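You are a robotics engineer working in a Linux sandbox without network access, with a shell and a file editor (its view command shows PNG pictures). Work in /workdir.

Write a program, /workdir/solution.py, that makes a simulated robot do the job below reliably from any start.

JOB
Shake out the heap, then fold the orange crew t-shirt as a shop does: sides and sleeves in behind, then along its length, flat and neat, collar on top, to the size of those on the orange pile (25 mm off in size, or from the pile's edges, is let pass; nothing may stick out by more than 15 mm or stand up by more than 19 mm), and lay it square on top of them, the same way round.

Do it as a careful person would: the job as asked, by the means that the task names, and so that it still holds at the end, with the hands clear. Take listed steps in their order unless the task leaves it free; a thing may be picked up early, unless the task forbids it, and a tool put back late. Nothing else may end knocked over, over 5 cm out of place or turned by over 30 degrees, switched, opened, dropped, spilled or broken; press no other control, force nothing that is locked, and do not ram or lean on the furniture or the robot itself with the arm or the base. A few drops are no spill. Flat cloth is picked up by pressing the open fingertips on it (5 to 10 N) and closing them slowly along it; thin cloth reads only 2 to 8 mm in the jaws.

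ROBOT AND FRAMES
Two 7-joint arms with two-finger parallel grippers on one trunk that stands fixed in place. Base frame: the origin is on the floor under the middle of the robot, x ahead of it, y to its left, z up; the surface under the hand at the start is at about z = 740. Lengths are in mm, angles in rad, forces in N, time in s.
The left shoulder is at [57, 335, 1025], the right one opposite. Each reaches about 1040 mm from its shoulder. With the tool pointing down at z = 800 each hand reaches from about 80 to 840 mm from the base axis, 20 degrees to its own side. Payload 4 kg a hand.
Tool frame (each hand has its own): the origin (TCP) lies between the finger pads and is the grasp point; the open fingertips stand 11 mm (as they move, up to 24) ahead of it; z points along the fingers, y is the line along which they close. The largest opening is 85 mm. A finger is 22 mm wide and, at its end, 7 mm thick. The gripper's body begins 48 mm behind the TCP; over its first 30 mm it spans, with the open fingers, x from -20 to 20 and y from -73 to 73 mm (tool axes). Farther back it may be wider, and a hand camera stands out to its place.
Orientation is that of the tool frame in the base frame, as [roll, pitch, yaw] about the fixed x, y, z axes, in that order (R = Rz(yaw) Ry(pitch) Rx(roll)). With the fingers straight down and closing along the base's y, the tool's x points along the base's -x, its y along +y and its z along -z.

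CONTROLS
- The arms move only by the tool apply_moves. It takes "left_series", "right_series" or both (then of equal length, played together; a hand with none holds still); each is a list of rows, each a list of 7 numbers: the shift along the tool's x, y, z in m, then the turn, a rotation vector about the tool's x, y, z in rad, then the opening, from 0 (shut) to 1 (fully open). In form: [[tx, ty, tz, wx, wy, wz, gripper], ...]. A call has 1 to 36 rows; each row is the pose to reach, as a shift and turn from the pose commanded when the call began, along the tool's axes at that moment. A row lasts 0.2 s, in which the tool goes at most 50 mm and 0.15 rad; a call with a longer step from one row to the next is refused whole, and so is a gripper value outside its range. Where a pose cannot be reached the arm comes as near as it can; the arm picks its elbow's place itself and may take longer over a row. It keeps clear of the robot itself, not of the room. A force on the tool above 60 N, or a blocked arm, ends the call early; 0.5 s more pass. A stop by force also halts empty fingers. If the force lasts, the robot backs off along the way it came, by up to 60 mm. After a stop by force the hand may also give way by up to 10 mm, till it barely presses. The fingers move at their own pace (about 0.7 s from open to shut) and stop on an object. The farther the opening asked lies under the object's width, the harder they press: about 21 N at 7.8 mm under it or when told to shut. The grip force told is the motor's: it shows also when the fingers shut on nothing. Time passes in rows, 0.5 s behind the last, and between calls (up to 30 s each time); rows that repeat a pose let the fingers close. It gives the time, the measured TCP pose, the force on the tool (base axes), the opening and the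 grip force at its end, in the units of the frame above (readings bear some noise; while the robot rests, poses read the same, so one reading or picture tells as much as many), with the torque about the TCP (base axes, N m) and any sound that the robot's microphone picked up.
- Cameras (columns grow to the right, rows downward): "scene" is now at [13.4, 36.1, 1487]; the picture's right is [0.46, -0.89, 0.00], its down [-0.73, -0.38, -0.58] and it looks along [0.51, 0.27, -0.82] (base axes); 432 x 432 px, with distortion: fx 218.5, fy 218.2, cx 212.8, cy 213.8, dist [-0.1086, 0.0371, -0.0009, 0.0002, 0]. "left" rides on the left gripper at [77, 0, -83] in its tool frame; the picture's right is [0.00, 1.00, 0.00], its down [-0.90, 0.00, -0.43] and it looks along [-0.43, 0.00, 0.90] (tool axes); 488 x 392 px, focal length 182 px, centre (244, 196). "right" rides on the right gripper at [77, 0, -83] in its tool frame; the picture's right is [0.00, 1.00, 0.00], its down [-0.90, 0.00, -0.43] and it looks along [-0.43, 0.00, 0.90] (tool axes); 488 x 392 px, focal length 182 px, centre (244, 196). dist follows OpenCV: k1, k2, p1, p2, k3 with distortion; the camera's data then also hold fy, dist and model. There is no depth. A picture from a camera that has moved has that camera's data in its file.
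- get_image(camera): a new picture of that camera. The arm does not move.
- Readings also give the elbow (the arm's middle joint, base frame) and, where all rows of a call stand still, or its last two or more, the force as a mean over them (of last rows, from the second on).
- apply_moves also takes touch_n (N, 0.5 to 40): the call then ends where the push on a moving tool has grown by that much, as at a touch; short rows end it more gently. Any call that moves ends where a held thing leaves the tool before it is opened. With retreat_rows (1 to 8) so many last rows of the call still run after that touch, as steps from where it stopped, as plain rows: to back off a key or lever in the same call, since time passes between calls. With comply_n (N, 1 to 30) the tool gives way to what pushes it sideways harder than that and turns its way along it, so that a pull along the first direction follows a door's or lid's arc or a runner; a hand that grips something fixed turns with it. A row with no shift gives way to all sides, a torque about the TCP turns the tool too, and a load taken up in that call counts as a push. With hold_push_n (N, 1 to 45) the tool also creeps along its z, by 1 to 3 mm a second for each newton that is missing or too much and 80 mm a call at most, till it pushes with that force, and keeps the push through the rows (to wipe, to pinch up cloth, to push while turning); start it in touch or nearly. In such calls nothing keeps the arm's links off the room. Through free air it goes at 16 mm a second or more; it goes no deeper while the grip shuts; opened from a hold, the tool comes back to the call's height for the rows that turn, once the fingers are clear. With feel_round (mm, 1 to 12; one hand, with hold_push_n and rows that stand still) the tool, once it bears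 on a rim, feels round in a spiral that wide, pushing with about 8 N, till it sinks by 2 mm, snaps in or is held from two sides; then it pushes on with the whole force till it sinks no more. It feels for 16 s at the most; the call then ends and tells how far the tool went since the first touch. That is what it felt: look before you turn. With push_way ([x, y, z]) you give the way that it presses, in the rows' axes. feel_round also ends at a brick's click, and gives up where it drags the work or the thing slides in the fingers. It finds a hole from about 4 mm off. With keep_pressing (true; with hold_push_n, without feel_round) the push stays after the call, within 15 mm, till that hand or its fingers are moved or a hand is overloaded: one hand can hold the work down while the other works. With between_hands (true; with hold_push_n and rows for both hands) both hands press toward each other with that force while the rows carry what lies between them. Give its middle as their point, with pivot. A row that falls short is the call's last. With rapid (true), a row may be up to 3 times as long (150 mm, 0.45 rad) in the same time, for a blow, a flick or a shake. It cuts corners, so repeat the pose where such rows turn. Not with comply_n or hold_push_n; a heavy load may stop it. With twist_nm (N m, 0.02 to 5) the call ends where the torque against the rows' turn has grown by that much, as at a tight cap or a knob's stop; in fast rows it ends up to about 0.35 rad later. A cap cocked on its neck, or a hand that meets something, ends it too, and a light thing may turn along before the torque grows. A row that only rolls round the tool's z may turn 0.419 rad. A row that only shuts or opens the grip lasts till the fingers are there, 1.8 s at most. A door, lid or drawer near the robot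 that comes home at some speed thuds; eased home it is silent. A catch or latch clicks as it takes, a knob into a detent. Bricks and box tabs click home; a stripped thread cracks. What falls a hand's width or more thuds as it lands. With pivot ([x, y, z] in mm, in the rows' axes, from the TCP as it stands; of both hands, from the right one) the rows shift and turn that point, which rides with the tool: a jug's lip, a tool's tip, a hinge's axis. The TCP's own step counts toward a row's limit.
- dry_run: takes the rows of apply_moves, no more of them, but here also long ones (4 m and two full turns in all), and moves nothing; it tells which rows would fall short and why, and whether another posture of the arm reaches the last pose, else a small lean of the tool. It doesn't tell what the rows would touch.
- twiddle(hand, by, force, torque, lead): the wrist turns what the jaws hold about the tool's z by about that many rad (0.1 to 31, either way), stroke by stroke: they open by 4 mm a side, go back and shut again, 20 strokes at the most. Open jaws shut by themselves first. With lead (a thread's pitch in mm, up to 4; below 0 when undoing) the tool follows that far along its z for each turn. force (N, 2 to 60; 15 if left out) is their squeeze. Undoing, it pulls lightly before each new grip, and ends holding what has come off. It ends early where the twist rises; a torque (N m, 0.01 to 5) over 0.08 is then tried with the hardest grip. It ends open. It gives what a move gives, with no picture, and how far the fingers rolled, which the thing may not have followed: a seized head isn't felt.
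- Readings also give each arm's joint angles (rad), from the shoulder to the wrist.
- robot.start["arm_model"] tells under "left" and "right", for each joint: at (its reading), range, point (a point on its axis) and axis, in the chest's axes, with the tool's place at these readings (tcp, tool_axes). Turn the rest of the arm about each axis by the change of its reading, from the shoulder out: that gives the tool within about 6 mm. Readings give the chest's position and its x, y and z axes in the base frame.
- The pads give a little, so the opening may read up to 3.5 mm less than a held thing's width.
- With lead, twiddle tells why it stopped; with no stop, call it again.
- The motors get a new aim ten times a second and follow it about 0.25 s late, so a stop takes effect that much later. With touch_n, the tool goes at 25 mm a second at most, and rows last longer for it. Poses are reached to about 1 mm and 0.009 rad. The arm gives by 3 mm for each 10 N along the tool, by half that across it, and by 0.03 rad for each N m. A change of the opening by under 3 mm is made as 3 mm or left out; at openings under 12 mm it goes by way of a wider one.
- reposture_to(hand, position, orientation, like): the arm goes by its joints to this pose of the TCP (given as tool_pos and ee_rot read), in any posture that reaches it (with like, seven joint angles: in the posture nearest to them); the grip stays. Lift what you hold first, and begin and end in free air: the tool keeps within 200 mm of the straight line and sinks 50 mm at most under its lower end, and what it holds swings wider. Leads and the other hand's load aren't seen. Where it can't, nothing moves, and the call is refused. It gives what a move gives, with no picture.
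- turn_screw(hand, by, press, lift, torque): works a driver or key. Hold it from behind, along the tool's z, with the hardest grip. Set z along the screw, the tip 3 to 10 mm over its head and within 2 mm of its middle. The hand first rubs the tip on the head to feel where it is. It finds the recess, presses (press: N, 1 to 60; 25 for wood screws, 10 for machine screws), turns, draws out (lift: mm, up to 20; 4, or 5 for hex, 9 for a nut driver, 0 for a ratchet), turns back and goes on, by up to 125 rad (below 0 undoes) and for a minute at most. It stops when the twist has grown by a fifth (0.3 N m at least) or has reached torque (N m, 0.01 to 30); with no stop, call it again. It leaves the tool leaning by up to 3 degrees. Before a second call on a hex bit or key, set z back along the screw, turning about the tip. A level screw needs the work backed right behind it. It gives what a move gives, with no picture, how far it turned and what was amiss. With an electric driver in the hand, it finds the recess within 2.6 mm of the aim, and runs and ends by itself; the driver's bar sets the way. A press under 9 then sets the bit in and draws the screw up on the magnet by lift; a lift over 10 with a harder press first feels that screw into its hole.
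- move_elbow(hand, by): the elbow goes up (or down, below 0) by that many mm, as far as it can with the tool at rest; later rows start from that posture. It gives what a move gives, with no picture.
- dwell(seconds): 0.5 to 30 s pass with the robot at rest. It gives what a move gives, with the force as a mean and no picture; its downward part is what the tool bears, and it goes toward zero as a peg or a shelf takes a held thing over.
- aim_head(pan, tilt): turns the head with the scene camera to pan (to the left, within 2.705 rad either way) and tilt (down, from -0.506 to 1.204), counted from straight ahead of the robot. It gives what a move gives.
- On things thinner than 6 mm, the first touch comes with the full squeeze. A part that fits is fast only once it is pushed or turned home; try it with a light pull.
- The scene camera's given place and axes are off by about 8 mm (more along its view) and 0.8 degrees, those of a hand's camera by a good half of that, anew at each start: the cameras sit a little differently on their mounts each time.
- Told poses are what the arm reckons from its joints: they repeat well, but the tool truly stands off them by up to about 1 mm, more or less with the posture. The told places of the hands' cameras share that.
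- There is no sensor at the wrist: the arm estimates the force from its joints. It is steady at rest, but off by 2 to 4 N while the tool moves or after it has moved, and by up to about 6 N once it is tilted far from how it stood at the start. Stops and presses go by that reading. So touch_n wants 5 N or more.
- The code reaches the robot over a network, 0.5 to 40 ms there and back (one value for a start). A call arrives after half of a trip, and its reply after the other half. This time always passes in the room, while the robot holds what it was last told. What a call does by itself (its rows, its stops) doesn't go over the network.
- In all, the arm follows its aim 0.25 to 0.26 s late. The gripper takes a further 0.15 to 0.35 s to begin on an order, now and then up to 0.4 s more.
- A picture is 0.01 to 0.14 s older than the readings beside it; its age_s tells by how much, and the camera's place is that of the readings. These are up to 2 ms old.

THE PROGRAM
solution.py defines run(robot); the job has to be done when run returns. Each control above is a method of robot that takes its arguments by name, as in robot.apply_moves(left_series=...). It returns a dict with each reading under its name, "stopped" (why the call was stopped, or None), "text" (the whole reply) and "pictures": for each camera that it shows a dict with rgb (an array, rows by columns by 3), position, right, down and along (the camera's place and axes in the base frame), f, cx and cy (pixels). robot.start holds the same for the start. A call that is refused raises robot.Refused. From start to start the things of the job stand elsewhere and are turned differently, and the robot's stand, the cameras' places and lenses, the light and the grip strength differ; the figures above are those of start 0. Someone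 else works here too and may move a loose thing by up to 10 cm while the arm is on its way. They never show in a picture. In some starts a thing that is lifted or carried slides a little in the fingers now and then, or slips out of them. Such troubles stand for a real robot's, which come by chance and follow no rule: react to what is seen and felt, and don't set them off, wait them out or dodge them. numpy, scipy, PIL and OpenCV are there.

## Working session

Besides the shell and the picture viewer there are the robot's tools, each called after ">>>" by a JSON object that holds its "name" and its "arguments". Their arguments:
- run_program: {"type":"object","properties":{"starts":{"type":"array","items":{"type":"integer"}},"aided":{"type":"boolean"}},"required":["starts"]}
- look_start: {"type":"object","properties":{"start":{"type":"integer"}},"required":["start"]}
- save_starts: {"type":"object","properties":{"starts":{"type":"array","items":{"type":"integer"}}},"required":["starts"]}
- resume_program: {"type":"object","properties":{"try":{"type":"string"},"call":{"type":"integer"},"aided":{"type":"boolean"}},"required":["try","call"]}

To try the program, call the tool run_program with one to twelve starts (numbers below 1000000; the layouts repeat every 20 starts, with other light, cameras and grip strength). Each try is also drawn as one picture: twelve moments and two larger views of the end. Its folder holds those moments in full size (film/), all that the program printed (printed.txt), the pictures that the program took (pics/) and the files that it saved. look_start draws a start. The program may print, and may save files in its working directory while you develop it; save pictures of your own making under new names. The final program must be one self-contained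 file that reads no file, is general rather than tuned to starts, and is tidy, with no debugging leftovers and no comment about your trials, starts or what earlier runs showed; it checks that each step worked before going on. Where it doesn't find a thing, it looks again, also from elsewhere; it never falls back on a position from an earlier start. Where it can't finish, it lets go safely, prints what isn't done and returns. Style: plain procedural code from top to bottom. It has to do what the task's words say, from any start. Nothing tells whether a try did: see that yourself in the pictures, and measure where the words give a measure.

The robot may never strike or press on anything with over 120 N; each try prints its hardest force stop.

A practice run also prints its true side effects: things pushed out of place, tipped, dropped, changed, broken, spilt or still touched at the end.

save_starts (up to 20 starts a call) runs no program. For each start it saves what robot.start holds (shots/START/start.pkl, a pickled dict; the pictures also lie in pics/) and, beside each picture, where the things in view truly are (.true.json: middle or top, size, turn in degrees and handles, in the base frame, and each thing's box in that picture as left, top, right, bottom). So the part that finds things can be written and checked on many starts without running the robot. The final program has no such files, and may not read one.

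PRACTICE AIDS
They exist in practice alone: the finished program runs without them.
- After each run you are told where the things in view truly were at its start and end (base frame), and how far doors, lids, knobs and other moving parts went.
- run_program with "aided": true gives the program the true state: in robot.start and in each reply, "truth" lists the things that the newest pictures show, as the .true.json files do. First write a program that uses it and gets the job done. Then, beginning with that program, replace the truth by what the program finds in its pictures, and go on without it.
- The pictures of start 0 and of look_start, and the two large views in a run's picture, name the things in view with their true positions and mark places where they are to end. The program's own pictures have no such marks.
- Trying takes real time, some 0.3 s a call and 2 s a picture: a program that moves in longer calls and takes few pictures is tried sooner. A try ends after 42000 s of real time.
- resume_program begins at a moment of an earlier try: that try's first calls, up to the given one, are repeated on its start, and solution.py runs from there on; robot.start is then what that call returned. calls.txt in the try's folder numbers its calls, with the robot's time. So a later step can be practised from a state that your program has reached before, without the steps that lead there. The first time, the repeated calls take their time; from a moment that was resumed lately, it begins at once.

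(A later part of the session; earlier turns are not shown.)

View /workdir/view/sh.png

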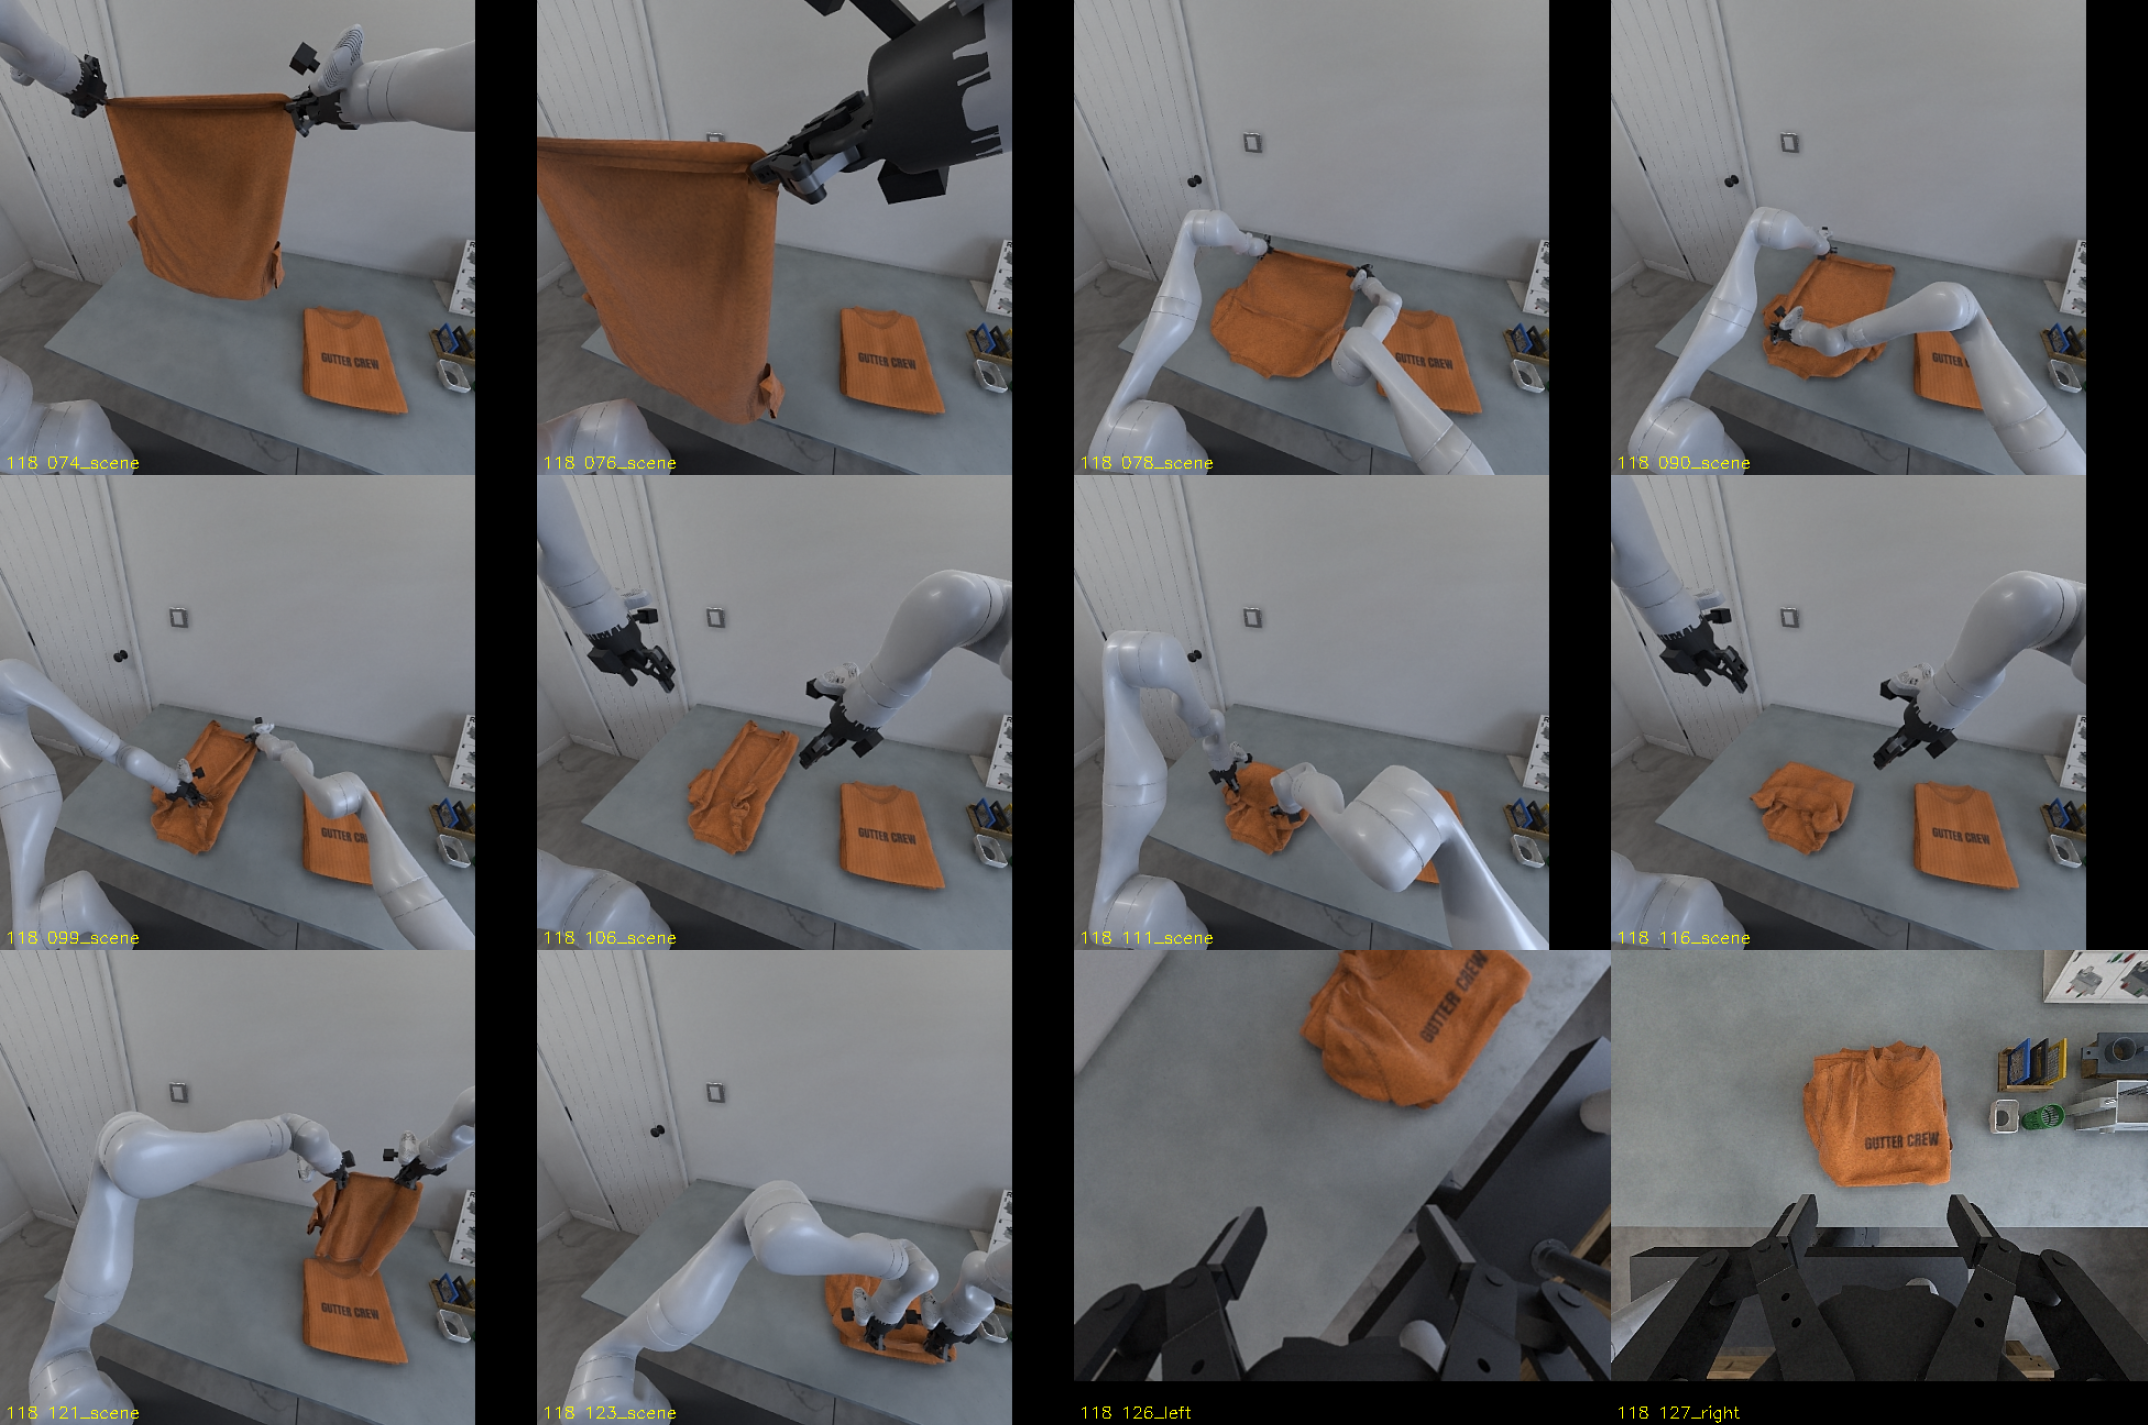

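```bash
cd /workdir; wc -l src/*.py; cat src/a_head.py src/b_motion.py
```

```text
  126 src/a_head.py
  113 src/b_motion.py
  112 src/c_vision.py
  123 src/d_fit.py
  285 src/e_steps.py
  172 src/f_fold.py
   86 src/g_run.py
   83 src/z_dev.py
 1100 total
"""Shake out the heaped t-shirt, fold it as a shop does and lay it on the pile."""

import cv2
import numpy as np
from scipy.ndimage import gaussian_filter1d
from scipy.spatial import cKDTree
from scipy.spatial.transform import Rotation

HANDS = ("left", "right")
OTHER = {"left": "right", "right": "left"}
SIDE = {"left": 1.0, "right": -1.0}
SHOULDER = {"left": np.array([57.0, 335.0, 1025.0]), "right": np.array([57.0, -335.0, 1025.0])}
HAND_LENGTH = 310.0  # from the wrist to the tool's origin
CAMERA_ON_HAND = np.array([77.0, 0.0, -83.0])
JAWS = 85.0
TABLE = 740.0
TABLE_EDGE = 245.0
UP = np.array([0.0, 0.0, 1.0])

state = {}  # the robot, its last reply, each hand's commanded pose, and the pile


class Setback(Exception):
    """A step did not work, so that the shirt has to be looked at afresh."""


# ---------------------------------------------------------------- geometry

def unit(vector):
    vector = np.asarray(vector, float)
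    return vector / max(np.linalg.norm(vector), 1e-9)


def heading(angle):
    return np.array([np.cos(angle), np.sin(angle)])


def angle_of(vector):
    return float(np.arctan2(vector[1], vector[0]))


def wrapped(angle):
    return (angle + np.pi) % (2 * np.pi) - np.pi


def distance(a, b):
    return float(np.linalg.norm(np.subtract(a, b)))


def at_height(spot, z):
    return np.array([spot[0], spot[1], z], float)


def turned(points, angle):
    c, s = np.cos(angle), np.sin(angle)
    return np.asarray(points, float) @ np.array([[c, s], [-s, c]])


def placed(frame, points):
    """Table places of points given in a flat frame."""
    return turned(points, frame["angle"]) + frame["origin"]


def unplaced(frame, points):
    return turned(np.asarray(points, float) - frame["origin"], -frame["angle"])


def rotation(vector):
    return Rotation.from_rotvec(vector).as_matrix()


def turn_between(first, second):
    return Rotation.from_matrix(first.T @ second).as_rotvec()


def azimuth(hand, point):
    return angle_of(np.asarray(point[:2]) - SHOULDER[hand][:2])


def pointing(yaw, lean=0.0, toward=None):
    """Fingers down with the tool's x at yaw, then leant toward a bearing (by default the yaw)."""
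    toward = yaw if toward is None else toward
    upright = rotation(yaw * UP) @ np.diag([1.0, -1.0, -1.0])
    return rotation(lean * np.array([np.sin(toward), -np.cos(toward), 0.0])) @ upright


def wrist_span(hand, point, axes):
    return distance(point - HAND_LENGTH * axes[:, 2], SHOULDER[hand])


def reaching(hand, point, yaw, toward, least=0.0, most=1.55, span=630.0):
    """The orientation with the least lean that keeps the wrist within an easy span."""
    choices = [pointing(yaw, lean, toward) for lean in np.arange(least, most + 0.01, 0.03)]
    return min(choices, key=lambda axes: max(wrist_span(hand, point, axes), span))


def in_air(hand, point, yaw=None, least=0.0):
    """A pose in free air, leaning away from the shoulder as far as the reach asks."""
    point, away = np.asarray(point, float), azimuth(hand, point)
    return {"at": point, "axes": reaching(hand, point, away if yaw is None else yaw, away, least)}


def tips_ahead(width):
    """How far the fingertips stand ahead of the tool's origin at an opening."""
    return 11 + 55 * (np.sqrt(1 - (0.652 - (JAWS - width) / 114) ** 2) - 0.758)


def table_axes(hand, spot, yaw, least=0.0):
    """An orientation with both fingertips level that reaches the spot, its yaw near the one asked."""
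    away, point = azimuth(hand, spot), at_height(spot, TABLE + 20)
    off = wrapped(2 * (yaw - away)) / 2
    for share in np.linspace(1, 0, 11):
        axes = reaching(hand, point, away + share * off, None, least, 1.05, 660.0)
        if wrist_span(hand, point, axes) < 705:
            break
    return axes


def within_reach(hand, spots, reach=975.0):
    spots = np.asarray(spots)
    return (np.linalg.norm(spots - SHOULDER[hand][:2], axis=-1) < reach) & (spots[..., 0] > TABLE_EDGE + 5)


def tips_on(spot, z, axes, width=5.0):
    """The pose in which the lowest edge of the fingertips is at height z over the spot."""
    return {"at": at_height(spot, z + 11 * abs(axes[2, 0])) - tips_ahead(width) * axes[:, 2], "axes": axes}


# ---------------------------------------------------------------- motion

def measured(hand):
    reply = state["reply"]
    return {"at": np.array(reply[hand + "_tool_pos"], float),
            "axes": Rotation.from_euler("xyz", reply[hand + "_ee_rot"]).as_matrix()}


def lag(hand, pose):
    """How far the hand is from a pose, in mm; a radian counts as 150 mm."""
    now = measured(hand)
    return max(distance(now["at"], pose["at"]), 150 * np.linalg.norm(turn_between(now["axes"], pose["axes"])))


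def note(reply):
    """Keep a reply; a hand that is not where it was sent goes on from where it is."""
    state["reply"] = reply
    for hand in HANDS:
        if lag(hand, state[hand]) > 8:
            state[hand].update(measured(hand))


def waypoints(legs, speed):
    """Cut legs into rows. A leg names, for either hand, a new place, axes or opening."""
    hands = [hand for hand in HANDS if any(hand in leg for leg in legs)]
    rows = {hand: [dict(state[hand])] for hand in hands}
    for leg in legs:
        starts = {hand: rows[hand][-1] for hand in hands}
        ends = {hand: {**starts[hand], **leg.get(hand, {})} for hand in hands}
        turns = {hand: turn_between(starts[hand]["axes"], ends[hand]["axes"]) for hand in hands}
        way = max(distance(starts[hand]["at"], ends[hand]["at"]) for hand in hands)
        turn = max(np.linalg.norm(turns[hand]) for hand in hands)
        count = int(np.ceil(max(leg.get("rows", 1), way / (0.2 * leg.get("speed", speed)), turn / 0.3)))
        for hand in hands:
            start, end = starts[hand], ends[hand]
            rows[hand] += [{"at": start["at"] + share * (end["at"] - start["at"]),
                            "axes": start["axes"] @ rotation(share * turns[hand]),
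                            "open": start["open"] + share * (end["open"] - start["open"])}
                           for share in np.arange(1, count + 1) / count]
    return {hand: rows[hand][1:] for hand in hands}


def play(rows, **options):
    """Send one call's rows."""
    series = {}
    for hand, poses in rows.items():
        at, axes = state[hand]["at"], state[hand]["axes"]
        series[hand + "_series"] = [[*(axes.T @ (pose["at"] - at) / 1000).tolist(),
                                     *turn_between(axes, pose["axes"]).tolist(),
                                     float(np.clip(pose["open"] / JAWS, 0, 1))] for pose in poses]
    try:
        reply = state["robot"].apply_moves(**series, **options)
    except state["robot"].Refused as refusal:
        raise Setback("a move was refused: %s" % refusal)
    for hand, poses in rows.items():
        state[hand] = dict(poses[-1])
    note(reply)
    trace(rows, reply)  # DEV
    if reply["stopped"] or not options.get("rapid"):
        for hand in rows:
            state[hand].update(measured(hand))
    if reply["stopped"] and "touch_n" not in options:
        raise Setback("a move was stopped: %s" % reply["stopped"])


def move(*legs, speed=450.0):
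    """Run legs without a halt, and make sure that the hands arrive."""
    rows = waypoints(legs, speed)
    goals = {hand: poses[-1] for hand, poses in rows.items()}
    for first in range(0, len(next(iter(rows.values()))), 36):
        play({hand: poses[first:first + 36] for hand, poses in rows.items()}, rapid=True)
    if max(lag(hand, goals[hand]) for hand in goals) > 10:
        play({hand: poses[:36] for hand, poses in waypoints([goals, {}], 250.0).items()}, rapid=True)
    if max(lag(hand, goals[hand]) for hand in goals) > 40:
        raise Setback("a hand could not get to its place")


def repose(hand, pose):
    """Take the arm to a pose by its joints, with the elbow up and the wrist untwisted."""
    easy = [-SIDE[hand] * azimuth(hand, pose["at"]), 0.3, 0.0, 1.3, 0.0, 1.1, 0.0]
    try:
        note(state["robot"].reposture_to(hand=hand, position=pose["at"].tolist(), like=easy,
                                         orientation=Rotation.from_matrix(pose["axes"]).as_euler("xyz").tolist()))
    except state["robot"].Refused as refusal:  # DEV
        log("REFUSED", refusal)  # DEV
    except state["robot"].Refused:
        pass
    state[hand].update(measured(hand))
    log("repose", hand, state["reply"][hand + "_joint angles"], state[hand]["at"])  # DEV


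def untwist(hand):
    """Bring back an arm that has wound itself toward the end of a joint's range."""
    joints = state["reply"][hand + "_joint angles"]
    if abs(joints[2]) > 1.3 or abs(joints[4]) > 1.7:
        repose(hand, state[hand])


def shifted(hands, shift):
    return {hand: {"at": state[hand]["at"] + shift} for hand in hands}


def holds(hand):
    return state[hand]["open"] == 0 and state["reply"][hand + "_gripper_width"] > 1.0


def carry(hands, *legs, speed=450.0):
    """Move, and make sure that these hands still hold the cloth."""
    move(*legs, speed=speed)
    if not all(holds(hand) for hand in hands):
        raise Setback("the cloth slipped from the fingers")
```

```bash
cd /workdir; cat src/c_vision.py src/d_fit.py
```

```text
# ---------------------------------------------------------------- pictures

CELL = 3.0
GRID = np.stack(np.meshgrid(np.arange(150, 1050, CELL), np.arange(-620, 840, CELL), indexing="ij"), -1)
ORANGE = 0.19


def snap(camera):
    """A picture, with how orange each pixel is and which pixels the hand's open fingers leave free."""
    reply = state["robot"].get_image(camera=camera)
    trace_truth(camera, reply)  # DEV
    return prepared(reply["pictures"][camera], camera)


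def prepared(picture, camera):
    colour = cv2.GaussianBlur(picture["rgb"].astype(np.float32), (0, 0), 0.6)
    rows, columns = np.indices(colour.shape[:2])
    below, aside = rows - picture["cy"], np.abs(columns - picture["cx"])
    free = (below < 22 + 0.4 * np.maximum(aside - 115, 0)) | ((aside < 48) & (below < 105)) | (camera == "scene")
    return {**picture, "free": free.astype(np.float32),
            "orange": (colour[..., 0] - colour[..., 2]) / (colour.sum(-1) + 20)}


def pixels(picture, points):
    """Columns and rows at which points appear; off the picture for those that do not."""
    ray = np.asarray(points, float) - picture["position"]
    depth = np.maximum(ray @ picture["along"], 1.0)
    x, y = ray @ picture["right"] / depth, ray @ picture["down"] / depth
    r2 = x * x + y * y
    k1, k2, p1, p2, k3 = picture["dist"] if picture.get("dist") is not None else np.zeros(5)
    gain = 1 + k1 * r2 + k2 * r2 ** 2 + k3 * r2 ** 3
    column = picture["cx"] + picture["f"] * (x * gain + 2 * p1 * x * y + p2 * (r2 + 2 * x * x))
    row = picture["cy"] + picture.get("fy", picture["f"]) * (y * gain + p1 * (r2 + 2 * y * y) + 2 * p2 * x * y)
    return [np.where((depth < 20) | (r2 > 3.5), -9, value).astype(np.float32) for value in (column, row)]


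def orange_at(pictures, points):
    """How orange a grid of points looks in the first picture that shows each; zero where none does."""
    orange = np.zeros(points.shape[:2], np.float32)
    for picture in reversed(pictures):
        place = pixels(picture, points)
        shown = cv2.remap(picture["free"], *place, cv2.INTER_LINEAR) > 0.99
        orange = np.where(shown, cv2.remap(picture["orange"], *place, cv2.INTER_LINEAR), orange)
    return orange


def patches(orange, places, smallest):
    """The orange patches of a grid: outline, area, middle and the places of the lettering on each."""
    cell = distance(places[0, 0], places[0, 1])
    level = max(ORANGE, 0.5 * np.median(orange[orange > ORANGE])) if np.any(orange > ORANGE) else ORANGE
    mask = cv2.morphologyEx((orange > level).astype(np.uint8), cv2.MORPH_OPEN, np.ones((3, 3), np.uint8))
    found = []
    for contour in cv2.findContours(mask, cv2.RETR_EXTERNAL, cv2.CHAIN_APPROX_NONE)[0]:
        filled = cv2.fillPoly(np.zeros_like(mask), [contour], 1)
        if filled.sum() * cell ** 2 > smallest:
            inner = cv2.erode(filled, np.ones((9, 9), np.uint8)) > 0
            pale = inner & (orange < 0.8 * np.median(orange[filled > 0]))
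            found.append({"outline": places[contour[:, 0, 1], contour[:, 0, 0]], "area": filled.sum() * cell ** 2,
                          "middle": places[filled > 0].mean(0), "lettering": places[pale]})
    return found


def level_grid(z):
    return np.concatenate([GRID, np.full(GRID.shape[:2] + (1,), z)], -1)


def shirt_in(pictures, z=TABLE + 4):
    """The shirt as it lies on the table, told apart from the pile."""
    orange = orange_at(pictures, level_grid(z))
    orange[np.all(np.abs(unplaced(state["pile"], GRID)) < state["pile"]["size"] / 2 + [25, 20], -1)] = 0
    found = [patch for patch in patches(orange, GRID, 4000) if patch["outline"][:, 1].max() > state["pile"]["origin"][1] + 100]
    if not found:
        raise Setback("the shirt is not to be seen on the table")
    return max(found, key=lambda patch: patch["area"])


def hanging_in(picture, below, across):
    """The cloth that hangs in the upright plane through a point, as (offset along across, height)."""
    places = np.stack(np.meshgrid(np.arange(-520, 520, 4.0), np.arange(TABLE - 120, below[2] + 40, 4.0), indexing="ij"), -1)
    points = at_height(below, 0) + places[..., :1] * at_height(across, 0) + places[..., 1:] * UP
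    orange = orange_at([picture], points)
    ray = points - picture["position"]
    for z in (TABLE, state["pile"]["top"]):
        behind = picture["position"][:2] + ray[..., :2] * (z - picture["position"][2]) / np.minimum(ray[..., 2:], -1)
        orange[np.all(np.abs(unplaced(state["pile"], behind)) < state["pile"]["size"] / 2 + 25, -1)] = 0
    found = [patch for patch in patches(orange, places, 9000) if patch["outline"][:, 1].max() > below[2] - 300]
    if not found:
        raise Setback("no cloth hangs from the hands")
    return max(found, key=lambda patch: patch["area"])


def rectangle_of(outline):
    """The frame of an oblong patch: its middle, the bearing of its long side and its size."""
    corners = cv2.boxPoints(cv2.minAreaRect(outline.astype(np.float32))).astype(float)
    long_side = max(corners[1] - corners[0], corners[2] - corners[1], key=np.linalg.norm)
    frame = {"origin": corners.mean(0), "angle": wrapped(2 * angle_of(long_side)) / 2}
    for _ in range(3):
        local = unplaced(frame, outline)
        half = np.ptp(local, axis=0) / 2
        sides = [np.polyfit(*local[(np.abs(local[:, 0]) < 0.7 * half[0]) & (s * local[:, 1] > 0)].T, 1) for s in (-1, 1)]
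        frame = {"origin": placed(frame, [(local[:, 0].min() + local[:, 0].max()) / 2, (sides[0][1] + sides[1][1]) / 2]),
                 "angle": frame["angle"] + (sides[0][0] + sides[1][0]) / 2}
    return {**frame, "size": np.array([2 * half[0], sides[1][1] - sides[0][1]])}


def tip_of(outline, direction, inset):
    """A place to pinch, just inside the outline's farthest point in a direction."""
    tip = outline[np.argmax(outline @ direction)]
    near = outline[np.linalg.norm(outline - tip, axis=1) < 50]
    return tip - inset * unit(unit(tip - near.mean(0)) + 0.5 * np.asarray(direction))


# ---------------------------------------------------------------- the shirt's pattern

# Half the outline of the shirt lying flat, as (across from the middle, up from the hem).
HALF_PATTERN = np.array([(0, 650), (25, 652), (50, 659), (75, 672), (210, 620), (365, 500),
                         (298, 392), (255, 415), (255, 0), (0, 0)], float)
PATTERN = np.vstack([HALF_PATTERN[::-1], HALF_PATTERN[1:-1] * [-1, 1]])
HALF_WIDTH, LENGTH, LETTERING = 255.0, 672.0, 457.0


def resample(polygon, step, smooth=7.0):
    """Evenly spaced points round a closed polygon, and their outward normals."""
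    closed = np.vstack([polygon, polygon[:1]]).astype(float)
    along = np.r_[0, np.cumsum(np.linalg.norm(np.diff(closed, axis=0), axis=1))]
    marks = np.linspace(0, along[-1], max(int(along[-1] / step), 8), endpoint=False)
    points = np.stack([np.interp(marks, along, closed[:, k]) for k in (0, 1)], 1)
    tangent = gaussian_filter1d(points, smooth / step, axis=0, order=1, mode="wrap")
    normals = np.sign(cv2.contourArea(points.astype(np.float32), True)) * tangent[:, ::-1] * [1, -1]
    return points, normals / (np.linalg.norm(normals, axis=1, keepdims=True) + 1e-9)


EDGE, EDGE_NORMALS = resample(PATTERN, 10)
EDGE_WEIGHT = np.where(EDGE[:, 1] < 380, 0.55, np.where(np.abs(EDGE[:, 0]) < 90, 2.0, 1.2))


def settle(fit, rim, normals, tree):
    """Slide and turn the pattern onto a rim, noting how well each point of its edge is met."""
    for width in (24, 18, 14, 12, 10, 10, 10):
        points = placed(fit, EDGE)
        far, i = tree.query(np.hstack([points, 22 * turned(EDGE_NORMALS, fit["angle"])]))
        fit["met"] = np.exp(-0.5 * (far / width) ** 2)
        weight = fit["met"] + 1e-6
        middle = weight @ points / weight.sum()
        arm = points - middle
        rows = np.c_[normals[i], (arm[:, 0] * normals[i, 1] - arm[:, 1] * normals[i, 0]) / 200]
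        gap = ((rim[i] - points) * normals[i]).sum(1)
        step = np.linalg.solve(rows.T @ (rows * weight[:, None]) + 0.3 * np.eye(3), rows.T @ (gap * weight))
        fit["origin"] = turned(fit["origin"] - middle, step[2] / 200) + middle + step[:2]
        fit["angle"] += step[2] / 200
    return fit


def depth_in(polygon, points):
    """How far each point lies inside the polygon; below zero outside."""
    polygon = np.asarray(polygon, np.float32)
    return np.array([cv2.pointPolygonTest(polygon, (float(x), float(y)), True) for x, y in points])


def filling(outline, step):
    low = outline.min(0)
    mask = np.zeros(((outline.max(0) - low) / step).astype(int) + 2, np.uint8)
    cv2.fillPoly(mask, [np.round((outline - low) / step).astype(np.int32)[:, ::-1]], 1)
    return np.argwhere(mask) * step + low


def best_spot(shirt, frame, hand, direction, margin, reach=1005.0):
    """The place that the hand reaches, a margin inside the outline, that lies farthest in a direction of the frame."""
    places = filling(shirt["outline"], CELL)
    places = places[(cKDTree(shirt["outline"]).query(places)[0] > margin) & within_reach(hand, places, reach)]
    if not len(places):
        raise Setback("the shirt is out of reach")
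    local = unplaced(frame, places)
    return local[np.argmax(local @ direction)]


def fit_pattern(shirt):
    """The pose of the pattern that explains most of the outline of a partly open shirt."""
    rim, normals = resample(shirt["outline"], 4)
    tree = cKDTree(np.hstack([rim, 22 * normals]))
    guesses = []
    for angle in np.arange(0, 2 * np.pi, 0.07):
        i, j = np.nonzero(turned(EDGE_NORMALS, angle) @ normals[::2].T > 0.94)
        cells = np.round((rim[::2][j] - turned(EDGE - [0, LETTERING], angle)[i]) / 12).astype(int)
        low = cells.min(0)
        votes = np.zeros(cells.max(0) - low + 1, np.float32)
        np.add.at(votes, tuple((cells - low).T), EDGE_WEIGHT[i])
        votes = cv2.GaussianBlur(votes, (0, 0), 0.9)
        best = np.unravel_index(votes.argmax(), votes.shape)
        guesses.append((votes.max(), angle, (best + low) * 12.0 - turned([0, LETTERING], angle)))
    inner = filling(shirt["outline"], 15)
    fits = []
    for _, angle, origin in sorted(guesses, key=lambda guess: -guess[0])[:36]:
        fit = settle({"angle": angle, "origin": origin}, rim, normals, tree)
        spill = np.mean(depth_in(PATTERN, unplaced(fit, inner)) < -15)
        in_band = np.all(np.abs(unplaced(fit, shirt["lettering"]) - [0, LETTERING]) < [110, 40], axis=1)
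        fit["ink"] = in_band.sum() * CELL ** 2
        fit["score"] = 10 * fit["met"] @ EDGE_WEIGHT - 2500 * spill + min(fit["ink"] / 8, 150)
        fits.append(fit)
    return max(fits, key=lambda fit: fit["score"])


def share_met(fit, across, up):
    """How well the shirt follows the pattern's edge within a range across and a range up."""
    part = (EDGE[:, 0] >= min(across)) & (EDGE[:, 0] <= max(across)) & (EDGE[:, 1] >= up[0]) & (EDGE[:, 1] <= up[1])
    return float(fit["met"][part].mean())


def top_edge(across):
    return float(np.interp(abs(across), HALF_PATTERN[:6, 0], HALF_PATTERN[:6, 1]))


def shoulder_spot(shirt, fit, side):
    """A place to pinch near one shoulder: where the top edge lies free, or else at the outline nearby."""
    for across in (215, 240, 190, 265, 290, 170, 315, 335, 150):
        if share_met(fit, (side * (across - 25), side * (across + 25)), (500, LENGTH)) > 0.55:
            return placed(fit, [side * (across - 8), top_edge(across) - 16])
    local = unplaced(fit, shirt["outline"])
    nearest = local[np.argmin(np.linalg.norm(local - [side * 225, top_edge(225)], axis=1))]
    return placed(fit, nearest - [side * 9, 17]) if distance(nearest, [side * 225, top_edge(225)]) < 80 else None


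def hem_spot(fit, side):
    """A place to pinch as near to one corner of the hem as the hem lies free, or None."""
    if share_met(fit, (-HALF_WIDTH, HALF_WIDTH), (0, 1)) > 0.55:
        for across in (241, 220, 200, 180):
            if share_met(fit, (side * (across - 25), side * (across + 14)), (0, 1)) > 0.45:
                return placed(fit, [side * across, 24])
    return None


def sleeve_is_out(fit, side):
    return share_met(fit, (side * 280, side * 365), (400, 570)) > 0.5
```

```bash
cd /workdir; cat src/e_steps.py
```

```text
# ---------------------------------------------------------------- handling cloth

LAYER = 2.0
PARKED = {"left": (480, 660, 1150), "right": (420, -340, 1200)}


def camera_over(hand, spot, z, yaw=None, lean=0.42):
    """The pose, with open jaws, that puts the hand's camera at a height over a spot."""
    axes = pointing(azimuth(hand, spot) if yaw is None else yaw, lean)
    return {"at": at_height(spot, z) - axes @ CAMERA_ON_HAND, "axes": axes, "open": JAWS}


def watching():
    return {"left": camera_over("left", (400, 380), 1400, 0.0, 0.36), "right": camera_over("right", (400, 60), 1300, 1.0)}


def look():
    """Take the empty hands up, and find the shirt with both their cameras."""
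    move(watching(), {}, speed=650.0)
    shirt = shirt_in([snap(hand) for hand in HANDS])
    for hand in HANDS:
        untwist(hand)
    return shirt


def press_and_shut(spots, axes, width, layers):
    """Set the open fingertips on the cloth, close them along it and lift a little."""
    level = TABLE + LAYER * layers - 2.5
    above = {hand: {**tips_on(spots[hand], level + 70, axes[hand], width), "open": width} for hand in spots}
    above.update({hand: in_air(hand, PARKED[hand]) for hand in HANDS if hand not in spots and not holds(hand)})
    move(above, {}, {**{hand: tips_on(spots[hand], level, axes[hand], width) for hand in spots}, "speed": 200.0}, speed=650.0)
    pressing = {}
    for hand in spots:
        excess = state["reply"][hand + "_wrist_force"][2] - 8.0
        z = max(level + np.clip(excess / 3.3, -3.0, 10.0), TABLE + 1.0)
        pressing[hand] = {**tips_on(spots[hand], z - 1.0, axes[hand], width / 2), "open": 0.6 * width}
    lifted = {hand: {"at": pressing[hand]["at"] + 25 * UP} for hand in spots}
    move(pressing, {hand: {"open": 0.0} for hand in spots}, {}, lifted)


def pinch(spots, yaws, inward, width=46.0, layers=2, lean=0.0, tilt=0.0):
    """Pinch the cloth at a spot for each hand; a hand that misses tries again farther in.

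    With a tilt, the outer finger stands lower than the inner one.
    """
    axes = {hand: table_axes(hand, spots[hand], yaws[hand], lean) for hand in spots}
    for hand in spots:
        closing = axes[hand][:, 1] * np.sign(axes[hand][:2, 1] @ (inward - spots[hand]))
        axes[hand] = rotation(tilt * np.cross(closing, UP)) @ axes[hand]
    for deeper in (0, 16):
        empty = {hand: spots[hand] + deeper * unit(inward - spots[hand]) for hand in spots if not holds(hand)}
        if empty:
            log("pinch", empty, width + deeper)  # DEV
            press_and_shut(empty, axes, min(width + deeper, JAWS), layers)
    if not all(holds(hand) for hand in spots):
        let_go(list(spots))
        raise Setback("the fingers closed on nothing")


def let_go(hands, away=(0.0, 0.0), width=40.0):
    """Open the jaws where they are, and take them up clear of the cloth."""
    move({hand: {"open": width} for hand in hands}, {}, shifted(hands, at_height(away, 20)), shifted(hands, at_height(away, 110)))


def shake(hands, times):
    carry(hands, *[shifted(hands, -110 * UP), shifted(hands, 0 * UP)] * times, {"rows": 2}, speed=600.0)


def abreast(middle, z, span, bearing, yaw=0.0):
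    """Both hands in the air, span apart, across a bearing; yaw is counted from the bearing."""
    poses = {hand: in_air(hand, at_height(middle + SIDE[hand] * span / 2 * heading(bearing + np.pi / 2), z + 20), bearing + yaw)
             for hand in HANDS}
    return {hand: {**pose, "at": pose["at"] - 20 * UP - tips_ahead(5) * pose["axes"][:, 2]} for hand, pose in poses.items()}


def fingertips(hand):
    return state[hand]["at"] + tips_ahead(5) * state[hand]["axes"][:, 2]


def hands_apart():
    return distance(fingertips("left"), fingertips("right"))


# ---------------------------------------------------------------- shaking out

HANGING_HEIGHT = 1545.0
# For each hand: where it lets the shirt hang, the way it then draws it, and where the other hand waits.
DRAWING = {"left": ((590, 100), 1.6, (480, -260)), "right": ((450, 255), -0.42, (520, 640))}


def take_lowest_point(hand):
    """Hang and shake the shirt from one hand, trail it onto the table, and pinch its end with the other.

    Gives the length of cloth between the hands.
    """
    other = OTHER[hand]
    spot, bearing, aside = DRAWING[hand]
    spot, way = np.array(spot, float), heading(bearing)
    legs = [shifted([hand], 80 * UP), {hand: in_air(hand, at_height(spot, 1150)), other: in_air(other, at_height(aside, 1080))}]
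    if holds(other):
        legs += [{other: {"open": JAWS}}]
    carry([hand], *legs, {hand: in_air(hand, at_height(spot, HANGING_HEIGHT))}, speed=600.0)
    for arm in HANDS:
        untwist(arm)
    shake([hand], 2)
    picture = snap("scene")
    across = heading(angle_of(spot - picture["position"][:2]) + np.pi / 2)
    length = np.clip(HANGING_HEIGHT - hanging_in(picture, state[hand]["at"], across)["outline"][:, 1].min(), 380, 740)
    log("hang", hand, length)  # DEV
    for again in (False, True):
        trail = [{hand: in_air(hand, at_height(spot + gone * way, TABLE + length - sunk))} for gone, sunk in ((50, 5), (200, 80), (420, 175))]
        trail[-1][other] = camera_over(other, spot + 185 * way - 110 * heading(azimuth(other, spot)), 1140)
        back = [{other: in_air(other, at_height(aside, 1080))}, {hand: in_air(hand, at_height(spot, TABLE + length + 150)), "rows": 7}]
        carry([hand], *back * again, *trail, {}, speed=400.0)
        tip = tip_of(shirt_in([snap(other)])["outline"], -way, 18)
        trailing = distance(tip, fingertips(hand)[:2])
        length = fingertips(hand)[2] - TABLE + 0.65 * trailing
        log("trail", trailing, length)  # DEV
        if trailing > 130:
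            break
        length -= 70
    if not within_reach(other, tip) or trailing < 100:
        raise Setback("the end of the shirt is out of reach")
    pinch({other: tip}, {other: bearing}, tip + 100 * way, width=50.0)
    return length


def lay_down(start, bearing, travel, depth, span, yaw=0.0, over=0.0):
    """Lower the hanging shirt till it touches, draw it out flat along a bearing, and let go."""
    start, way = np.array(start, float), heading(bearing)
    slide = max(travel - depth, 0)
    course = [(15, depth - 10), (110, depth - 40), (slide + 0.5 * depth, 0.55 * depth), (travel - 110, 115), (travel, 20)]
    if over:
        course = [(0, depth - over), (220, 0.62 * (depth - over)), (travel - 130, 90), (travel, 20)]
    carry(HANDS, {**abreast(start, TABLE + depth + 35, span, bearing, yaw), "rows": 7}, {"rows": 2})
    peek("lay")  # DEV
    carry(HANDS, *[abreast(start + gone * way, TABLE + height, span, bearing, yaw) for gone, height in course], {}, speed=380.0)
    peek("laid")  # DEV
    let_go(HANDS, 20 * way)


def raise_between(slack, taut, yaw=0.0, z=1430.0):
    """Lift the shirt between both hands, stretch it from a slack span till it pulls, and shake it.

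    Gives the span, and how far the shirt hangs down.
    """
    middle = np.array([560.0, 300.0])
    carry(HANDS, shifted(HANDS, 70 * UP), abreast(middle, 1130, min(slack, hands_apart() + 100), 0.0, yaw),
          abreast(middle, z, slack, 0.0, yaw), {}, speed=550.0)
    play(waypoints([abreast(middle, z, taut, 0.0, yaw)], 50.0), touch_n=6.0)
    span = hands_apart() - 14 * bool(state["reply"]["stopped"])
    log("span", slack, taut, span)  # DEV
    wide, low = abreast(middle, z, span, 0.0, yaw), abreast(middle, z - 110, span, 0.0, yaw)
    carry(HANDS, wide, low, wide, low, wide, {"rows": 2}, speed=600.0)
    return span, z - hanging_in(snap("scene"), at_height(middle, z), np.array([0.0, 1.0]))["outline"][:, 1].min()


def beside_pile():
    """How far the pile reaches to the left."""
    pile = state["pile"]
    return max(placed(pile, pile["size"] / 2 * [side, 1])[1] for side in (-1, 1))


def lay_from_far_ends(hand):
    """From a hold at any point, find far ends of the shirt by hanging it, and lay it out between two of them."""
    for _ in range(3):
        length = take_lowest_point(hand)
        hand = OTHER[hand]
        if length > 660:
            break
    span, depth = raise_between(min(length - 110, 650), min(length + 40, 715))
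    log("depth", depth)  # DEV
    lay_down((290, np.clip(beside_pile() + 410, 330, 400)), 0.0, min(depth + 110, 560), np.clip(depth, 300, 680), span)


def take_with(hand, spot, inward):
    other = OTHER[hand]
    move({other: in_air(other, PARKED[other]), hand: in_air(hand, at_height(spot, 1000))}, speed=650.0)
    pinch({hand: spot}, {hand: angle_of(spot - inward)}, inward, width=50.0, layers=3)


def take_anywhere(shirt, bearing=None):
    """Pinch the outline where it lies toward a bearing, or else where it sticks out farthest."""
    rim = np.array([point for point in shirt["outline"] if any(within_reach(hand, point) for hand in HANDS)])
    if not len(rim):
        raise Setback("the shirt is out of reach")
    rays = rim - shirt["middle"]
    lengths = np.linalg.norm(rays, axis=1)
    best = np.argmax(lengths if bearing is None else rays @ heading(bearing) / lengths)
    spot = tip_of(rim[np.linalg.norm(rim - rim[best], axis=1) < 60], unit(rays[best]), 20)
    take_with("right" if distance(spot, SHOULDER["right"][:2]) < 880 else "left", spot, shirt["middle"])


def take_sleeve(shirt, fit):
    """Pinch a sleeve that lies out, by the hand that then gets the shirt the right way round; tells whether it did."""
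    for side in (1, -1):
        spot = placed(fit, [side * 342, 494])
        hands = HANDS[::-1] if fit["face"] == 0 else ["right" if side == fit["face"] else "left"]
        for hand in hands:
            if sleeve_is_out(fit, side) and within_reach(hand, spot) and spot[1] < 420 + 400 * (hand == "left"):
                take_with(hand, spot, placed(fit, [0, 500]))
                return True
    return False


def shared_out(fit, spots):
    """Two places to pinch, by the hand that takes each.

    None unless both hands reach theirs and the left hand may get the shirt's own right side.
    """
    if any(spot is None for spot in spots):
        return None
    shares = dict(zip(HANDS, sorted(spots, key=lambda spot: -(spot @ heading(1.5)))))
    right_way_round = fit["face"] * unplaced(fit, shares["left"])[0] <= 0
    return shares if right_way_round and all(within_reach(hand, shares[hand]) for hand in HANDS) else None


def lay_from_shoulders(fit, spots):
    """Hold the shirt by its shoulders, and lay it with the hem near."""
    apart = distance(*spots.values())
    pinch(spots, {hand: fit["angle"] + np.pi / 2 for hand in HANDS}, placed(fit, [0, 300]))
    span, _ = raise_between(apart - 50, apart + 60)
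    over = VARIANT["over"]
    lay_down((222 if over else 275, 290), 0.0, 690 if over else 640, np.mean([unplaced(fit, spot)[1] for spot in spots.values()]) + 15, span, over=over)


def lay_from_hem(corners, inward):
    """Hold the shirt by the corners of its hem, and lay it with the collar near."""
    pinch(corners, {hand: angle_of(corners["left"] - corners["right"]) for hand in HANDS}, inward, width=40.0)
    apart = distance(*corners.values())
    span, _ = raise_between(apart - 30, apart + 70, np.pi / 2, 1470.0)
    lay_down((255, np.clip(beside_pile() + 385, 270, 350)), -0.08, LENGTH - 30, LENGTH - 5, span, np.pi / 2)


def near_corners(shirt):
    """The corners of a shirt that was laid with its hem near, by the hand that takes each.

    None unless it lies wide open, with its lettering up.
    """
    base = {"origin": np.zeros(2), "angle": 0.0}
    corners = {hand: best_spot(shirt, base, hand, [-1.3, SIDE[hand]], 17) for hand in HANDS}
    hem = {"origin": np.mean(list(corners.values()), axis=0), "angle": angle_of(corners["right"] - corners["left"])}
    ink = np.all(np.abs(unplaced(hem, shirt["lettering"]) - [0, LETTERING - 30]) < [140, 90], axis=1).sum() * CELL ** 2
    log("corners", corners, distance(*corners.values()), ink)  # DEV
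    return corners if shirt["area"] > 220000 and 380 < distance(*corners.values()) < 540 and ink > 500 else None


def lies_ready(fit):
    """Whether the shirt lies flat and face down, with its collar to the robot."""
    return (fit["face"] < 0 and abs(wrapped(fit["angle"] - np.pi / 2)) < 0.45 and share_met(fit, (-150, 150), (600, LENGTH)) > 0.4
            and all(share_met(fit, (side * 240, side * 260), (30, 370)) > 0.4 for side in (-1, 1)))


def shake_out():
    """Open the shirt out until it lies ready for folding; gives its outline and the pattern's place."""
    last = None
    while True:
        held = [hand for hand in HANDS if holds(hand)]
        if held:
            lay_from_far_ends(held[0])
        shirt = look()
        fit = fit_pattern(shirt)
        fit["face"] = 1 if fit["ink"] > 400 else -1 if shirt["area"] > 270000 else 0
        log_fit(fit, shirt)  # DEV
        sure = fit["score"] > 800 or fit["score"] > 620 and share_met(fit, (-200, 200), (600, LENGTH)) > 0.6
        if sure and lies_ready(fit) or last == "hem" and fit["face"] < 0 and abs(wrapped(fit["angle"] - np.pi / 2)) < 0.3 and state["reply"]["clock"] > 95:
            return shirt, fit
        check_time()
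        corners = near_corners(shirt) if last == "shoulders" else None
        if not corners and shirt["area"] > 140000:
            corners = shared_out(fit, [hem_spot(fit, side) for side in (-1, 1)])
        shoulders = shared_out(fit, [shoulder_spot(shirt, fit, side) for side in (-1, 1)]) if sure else None
        if corners and not (shoulders and last == "hem"):
            lay_from_hem(corners, shirt["middle"])
            last = "hem"
        elif shoulders and last != "shoulders":
            lay_from_shoulders(fit, shoulders)
            last = "shoulders"
        else:
            last = None
            state["tries"] += 1
            if not (fit["score"] > 600 and take_sleeve(shirt, fit)):
                take_anywhere(shirt, None if shirt["area"] < 100000 else np.pi + 0.9 * (-1) ** state["tries"])
```

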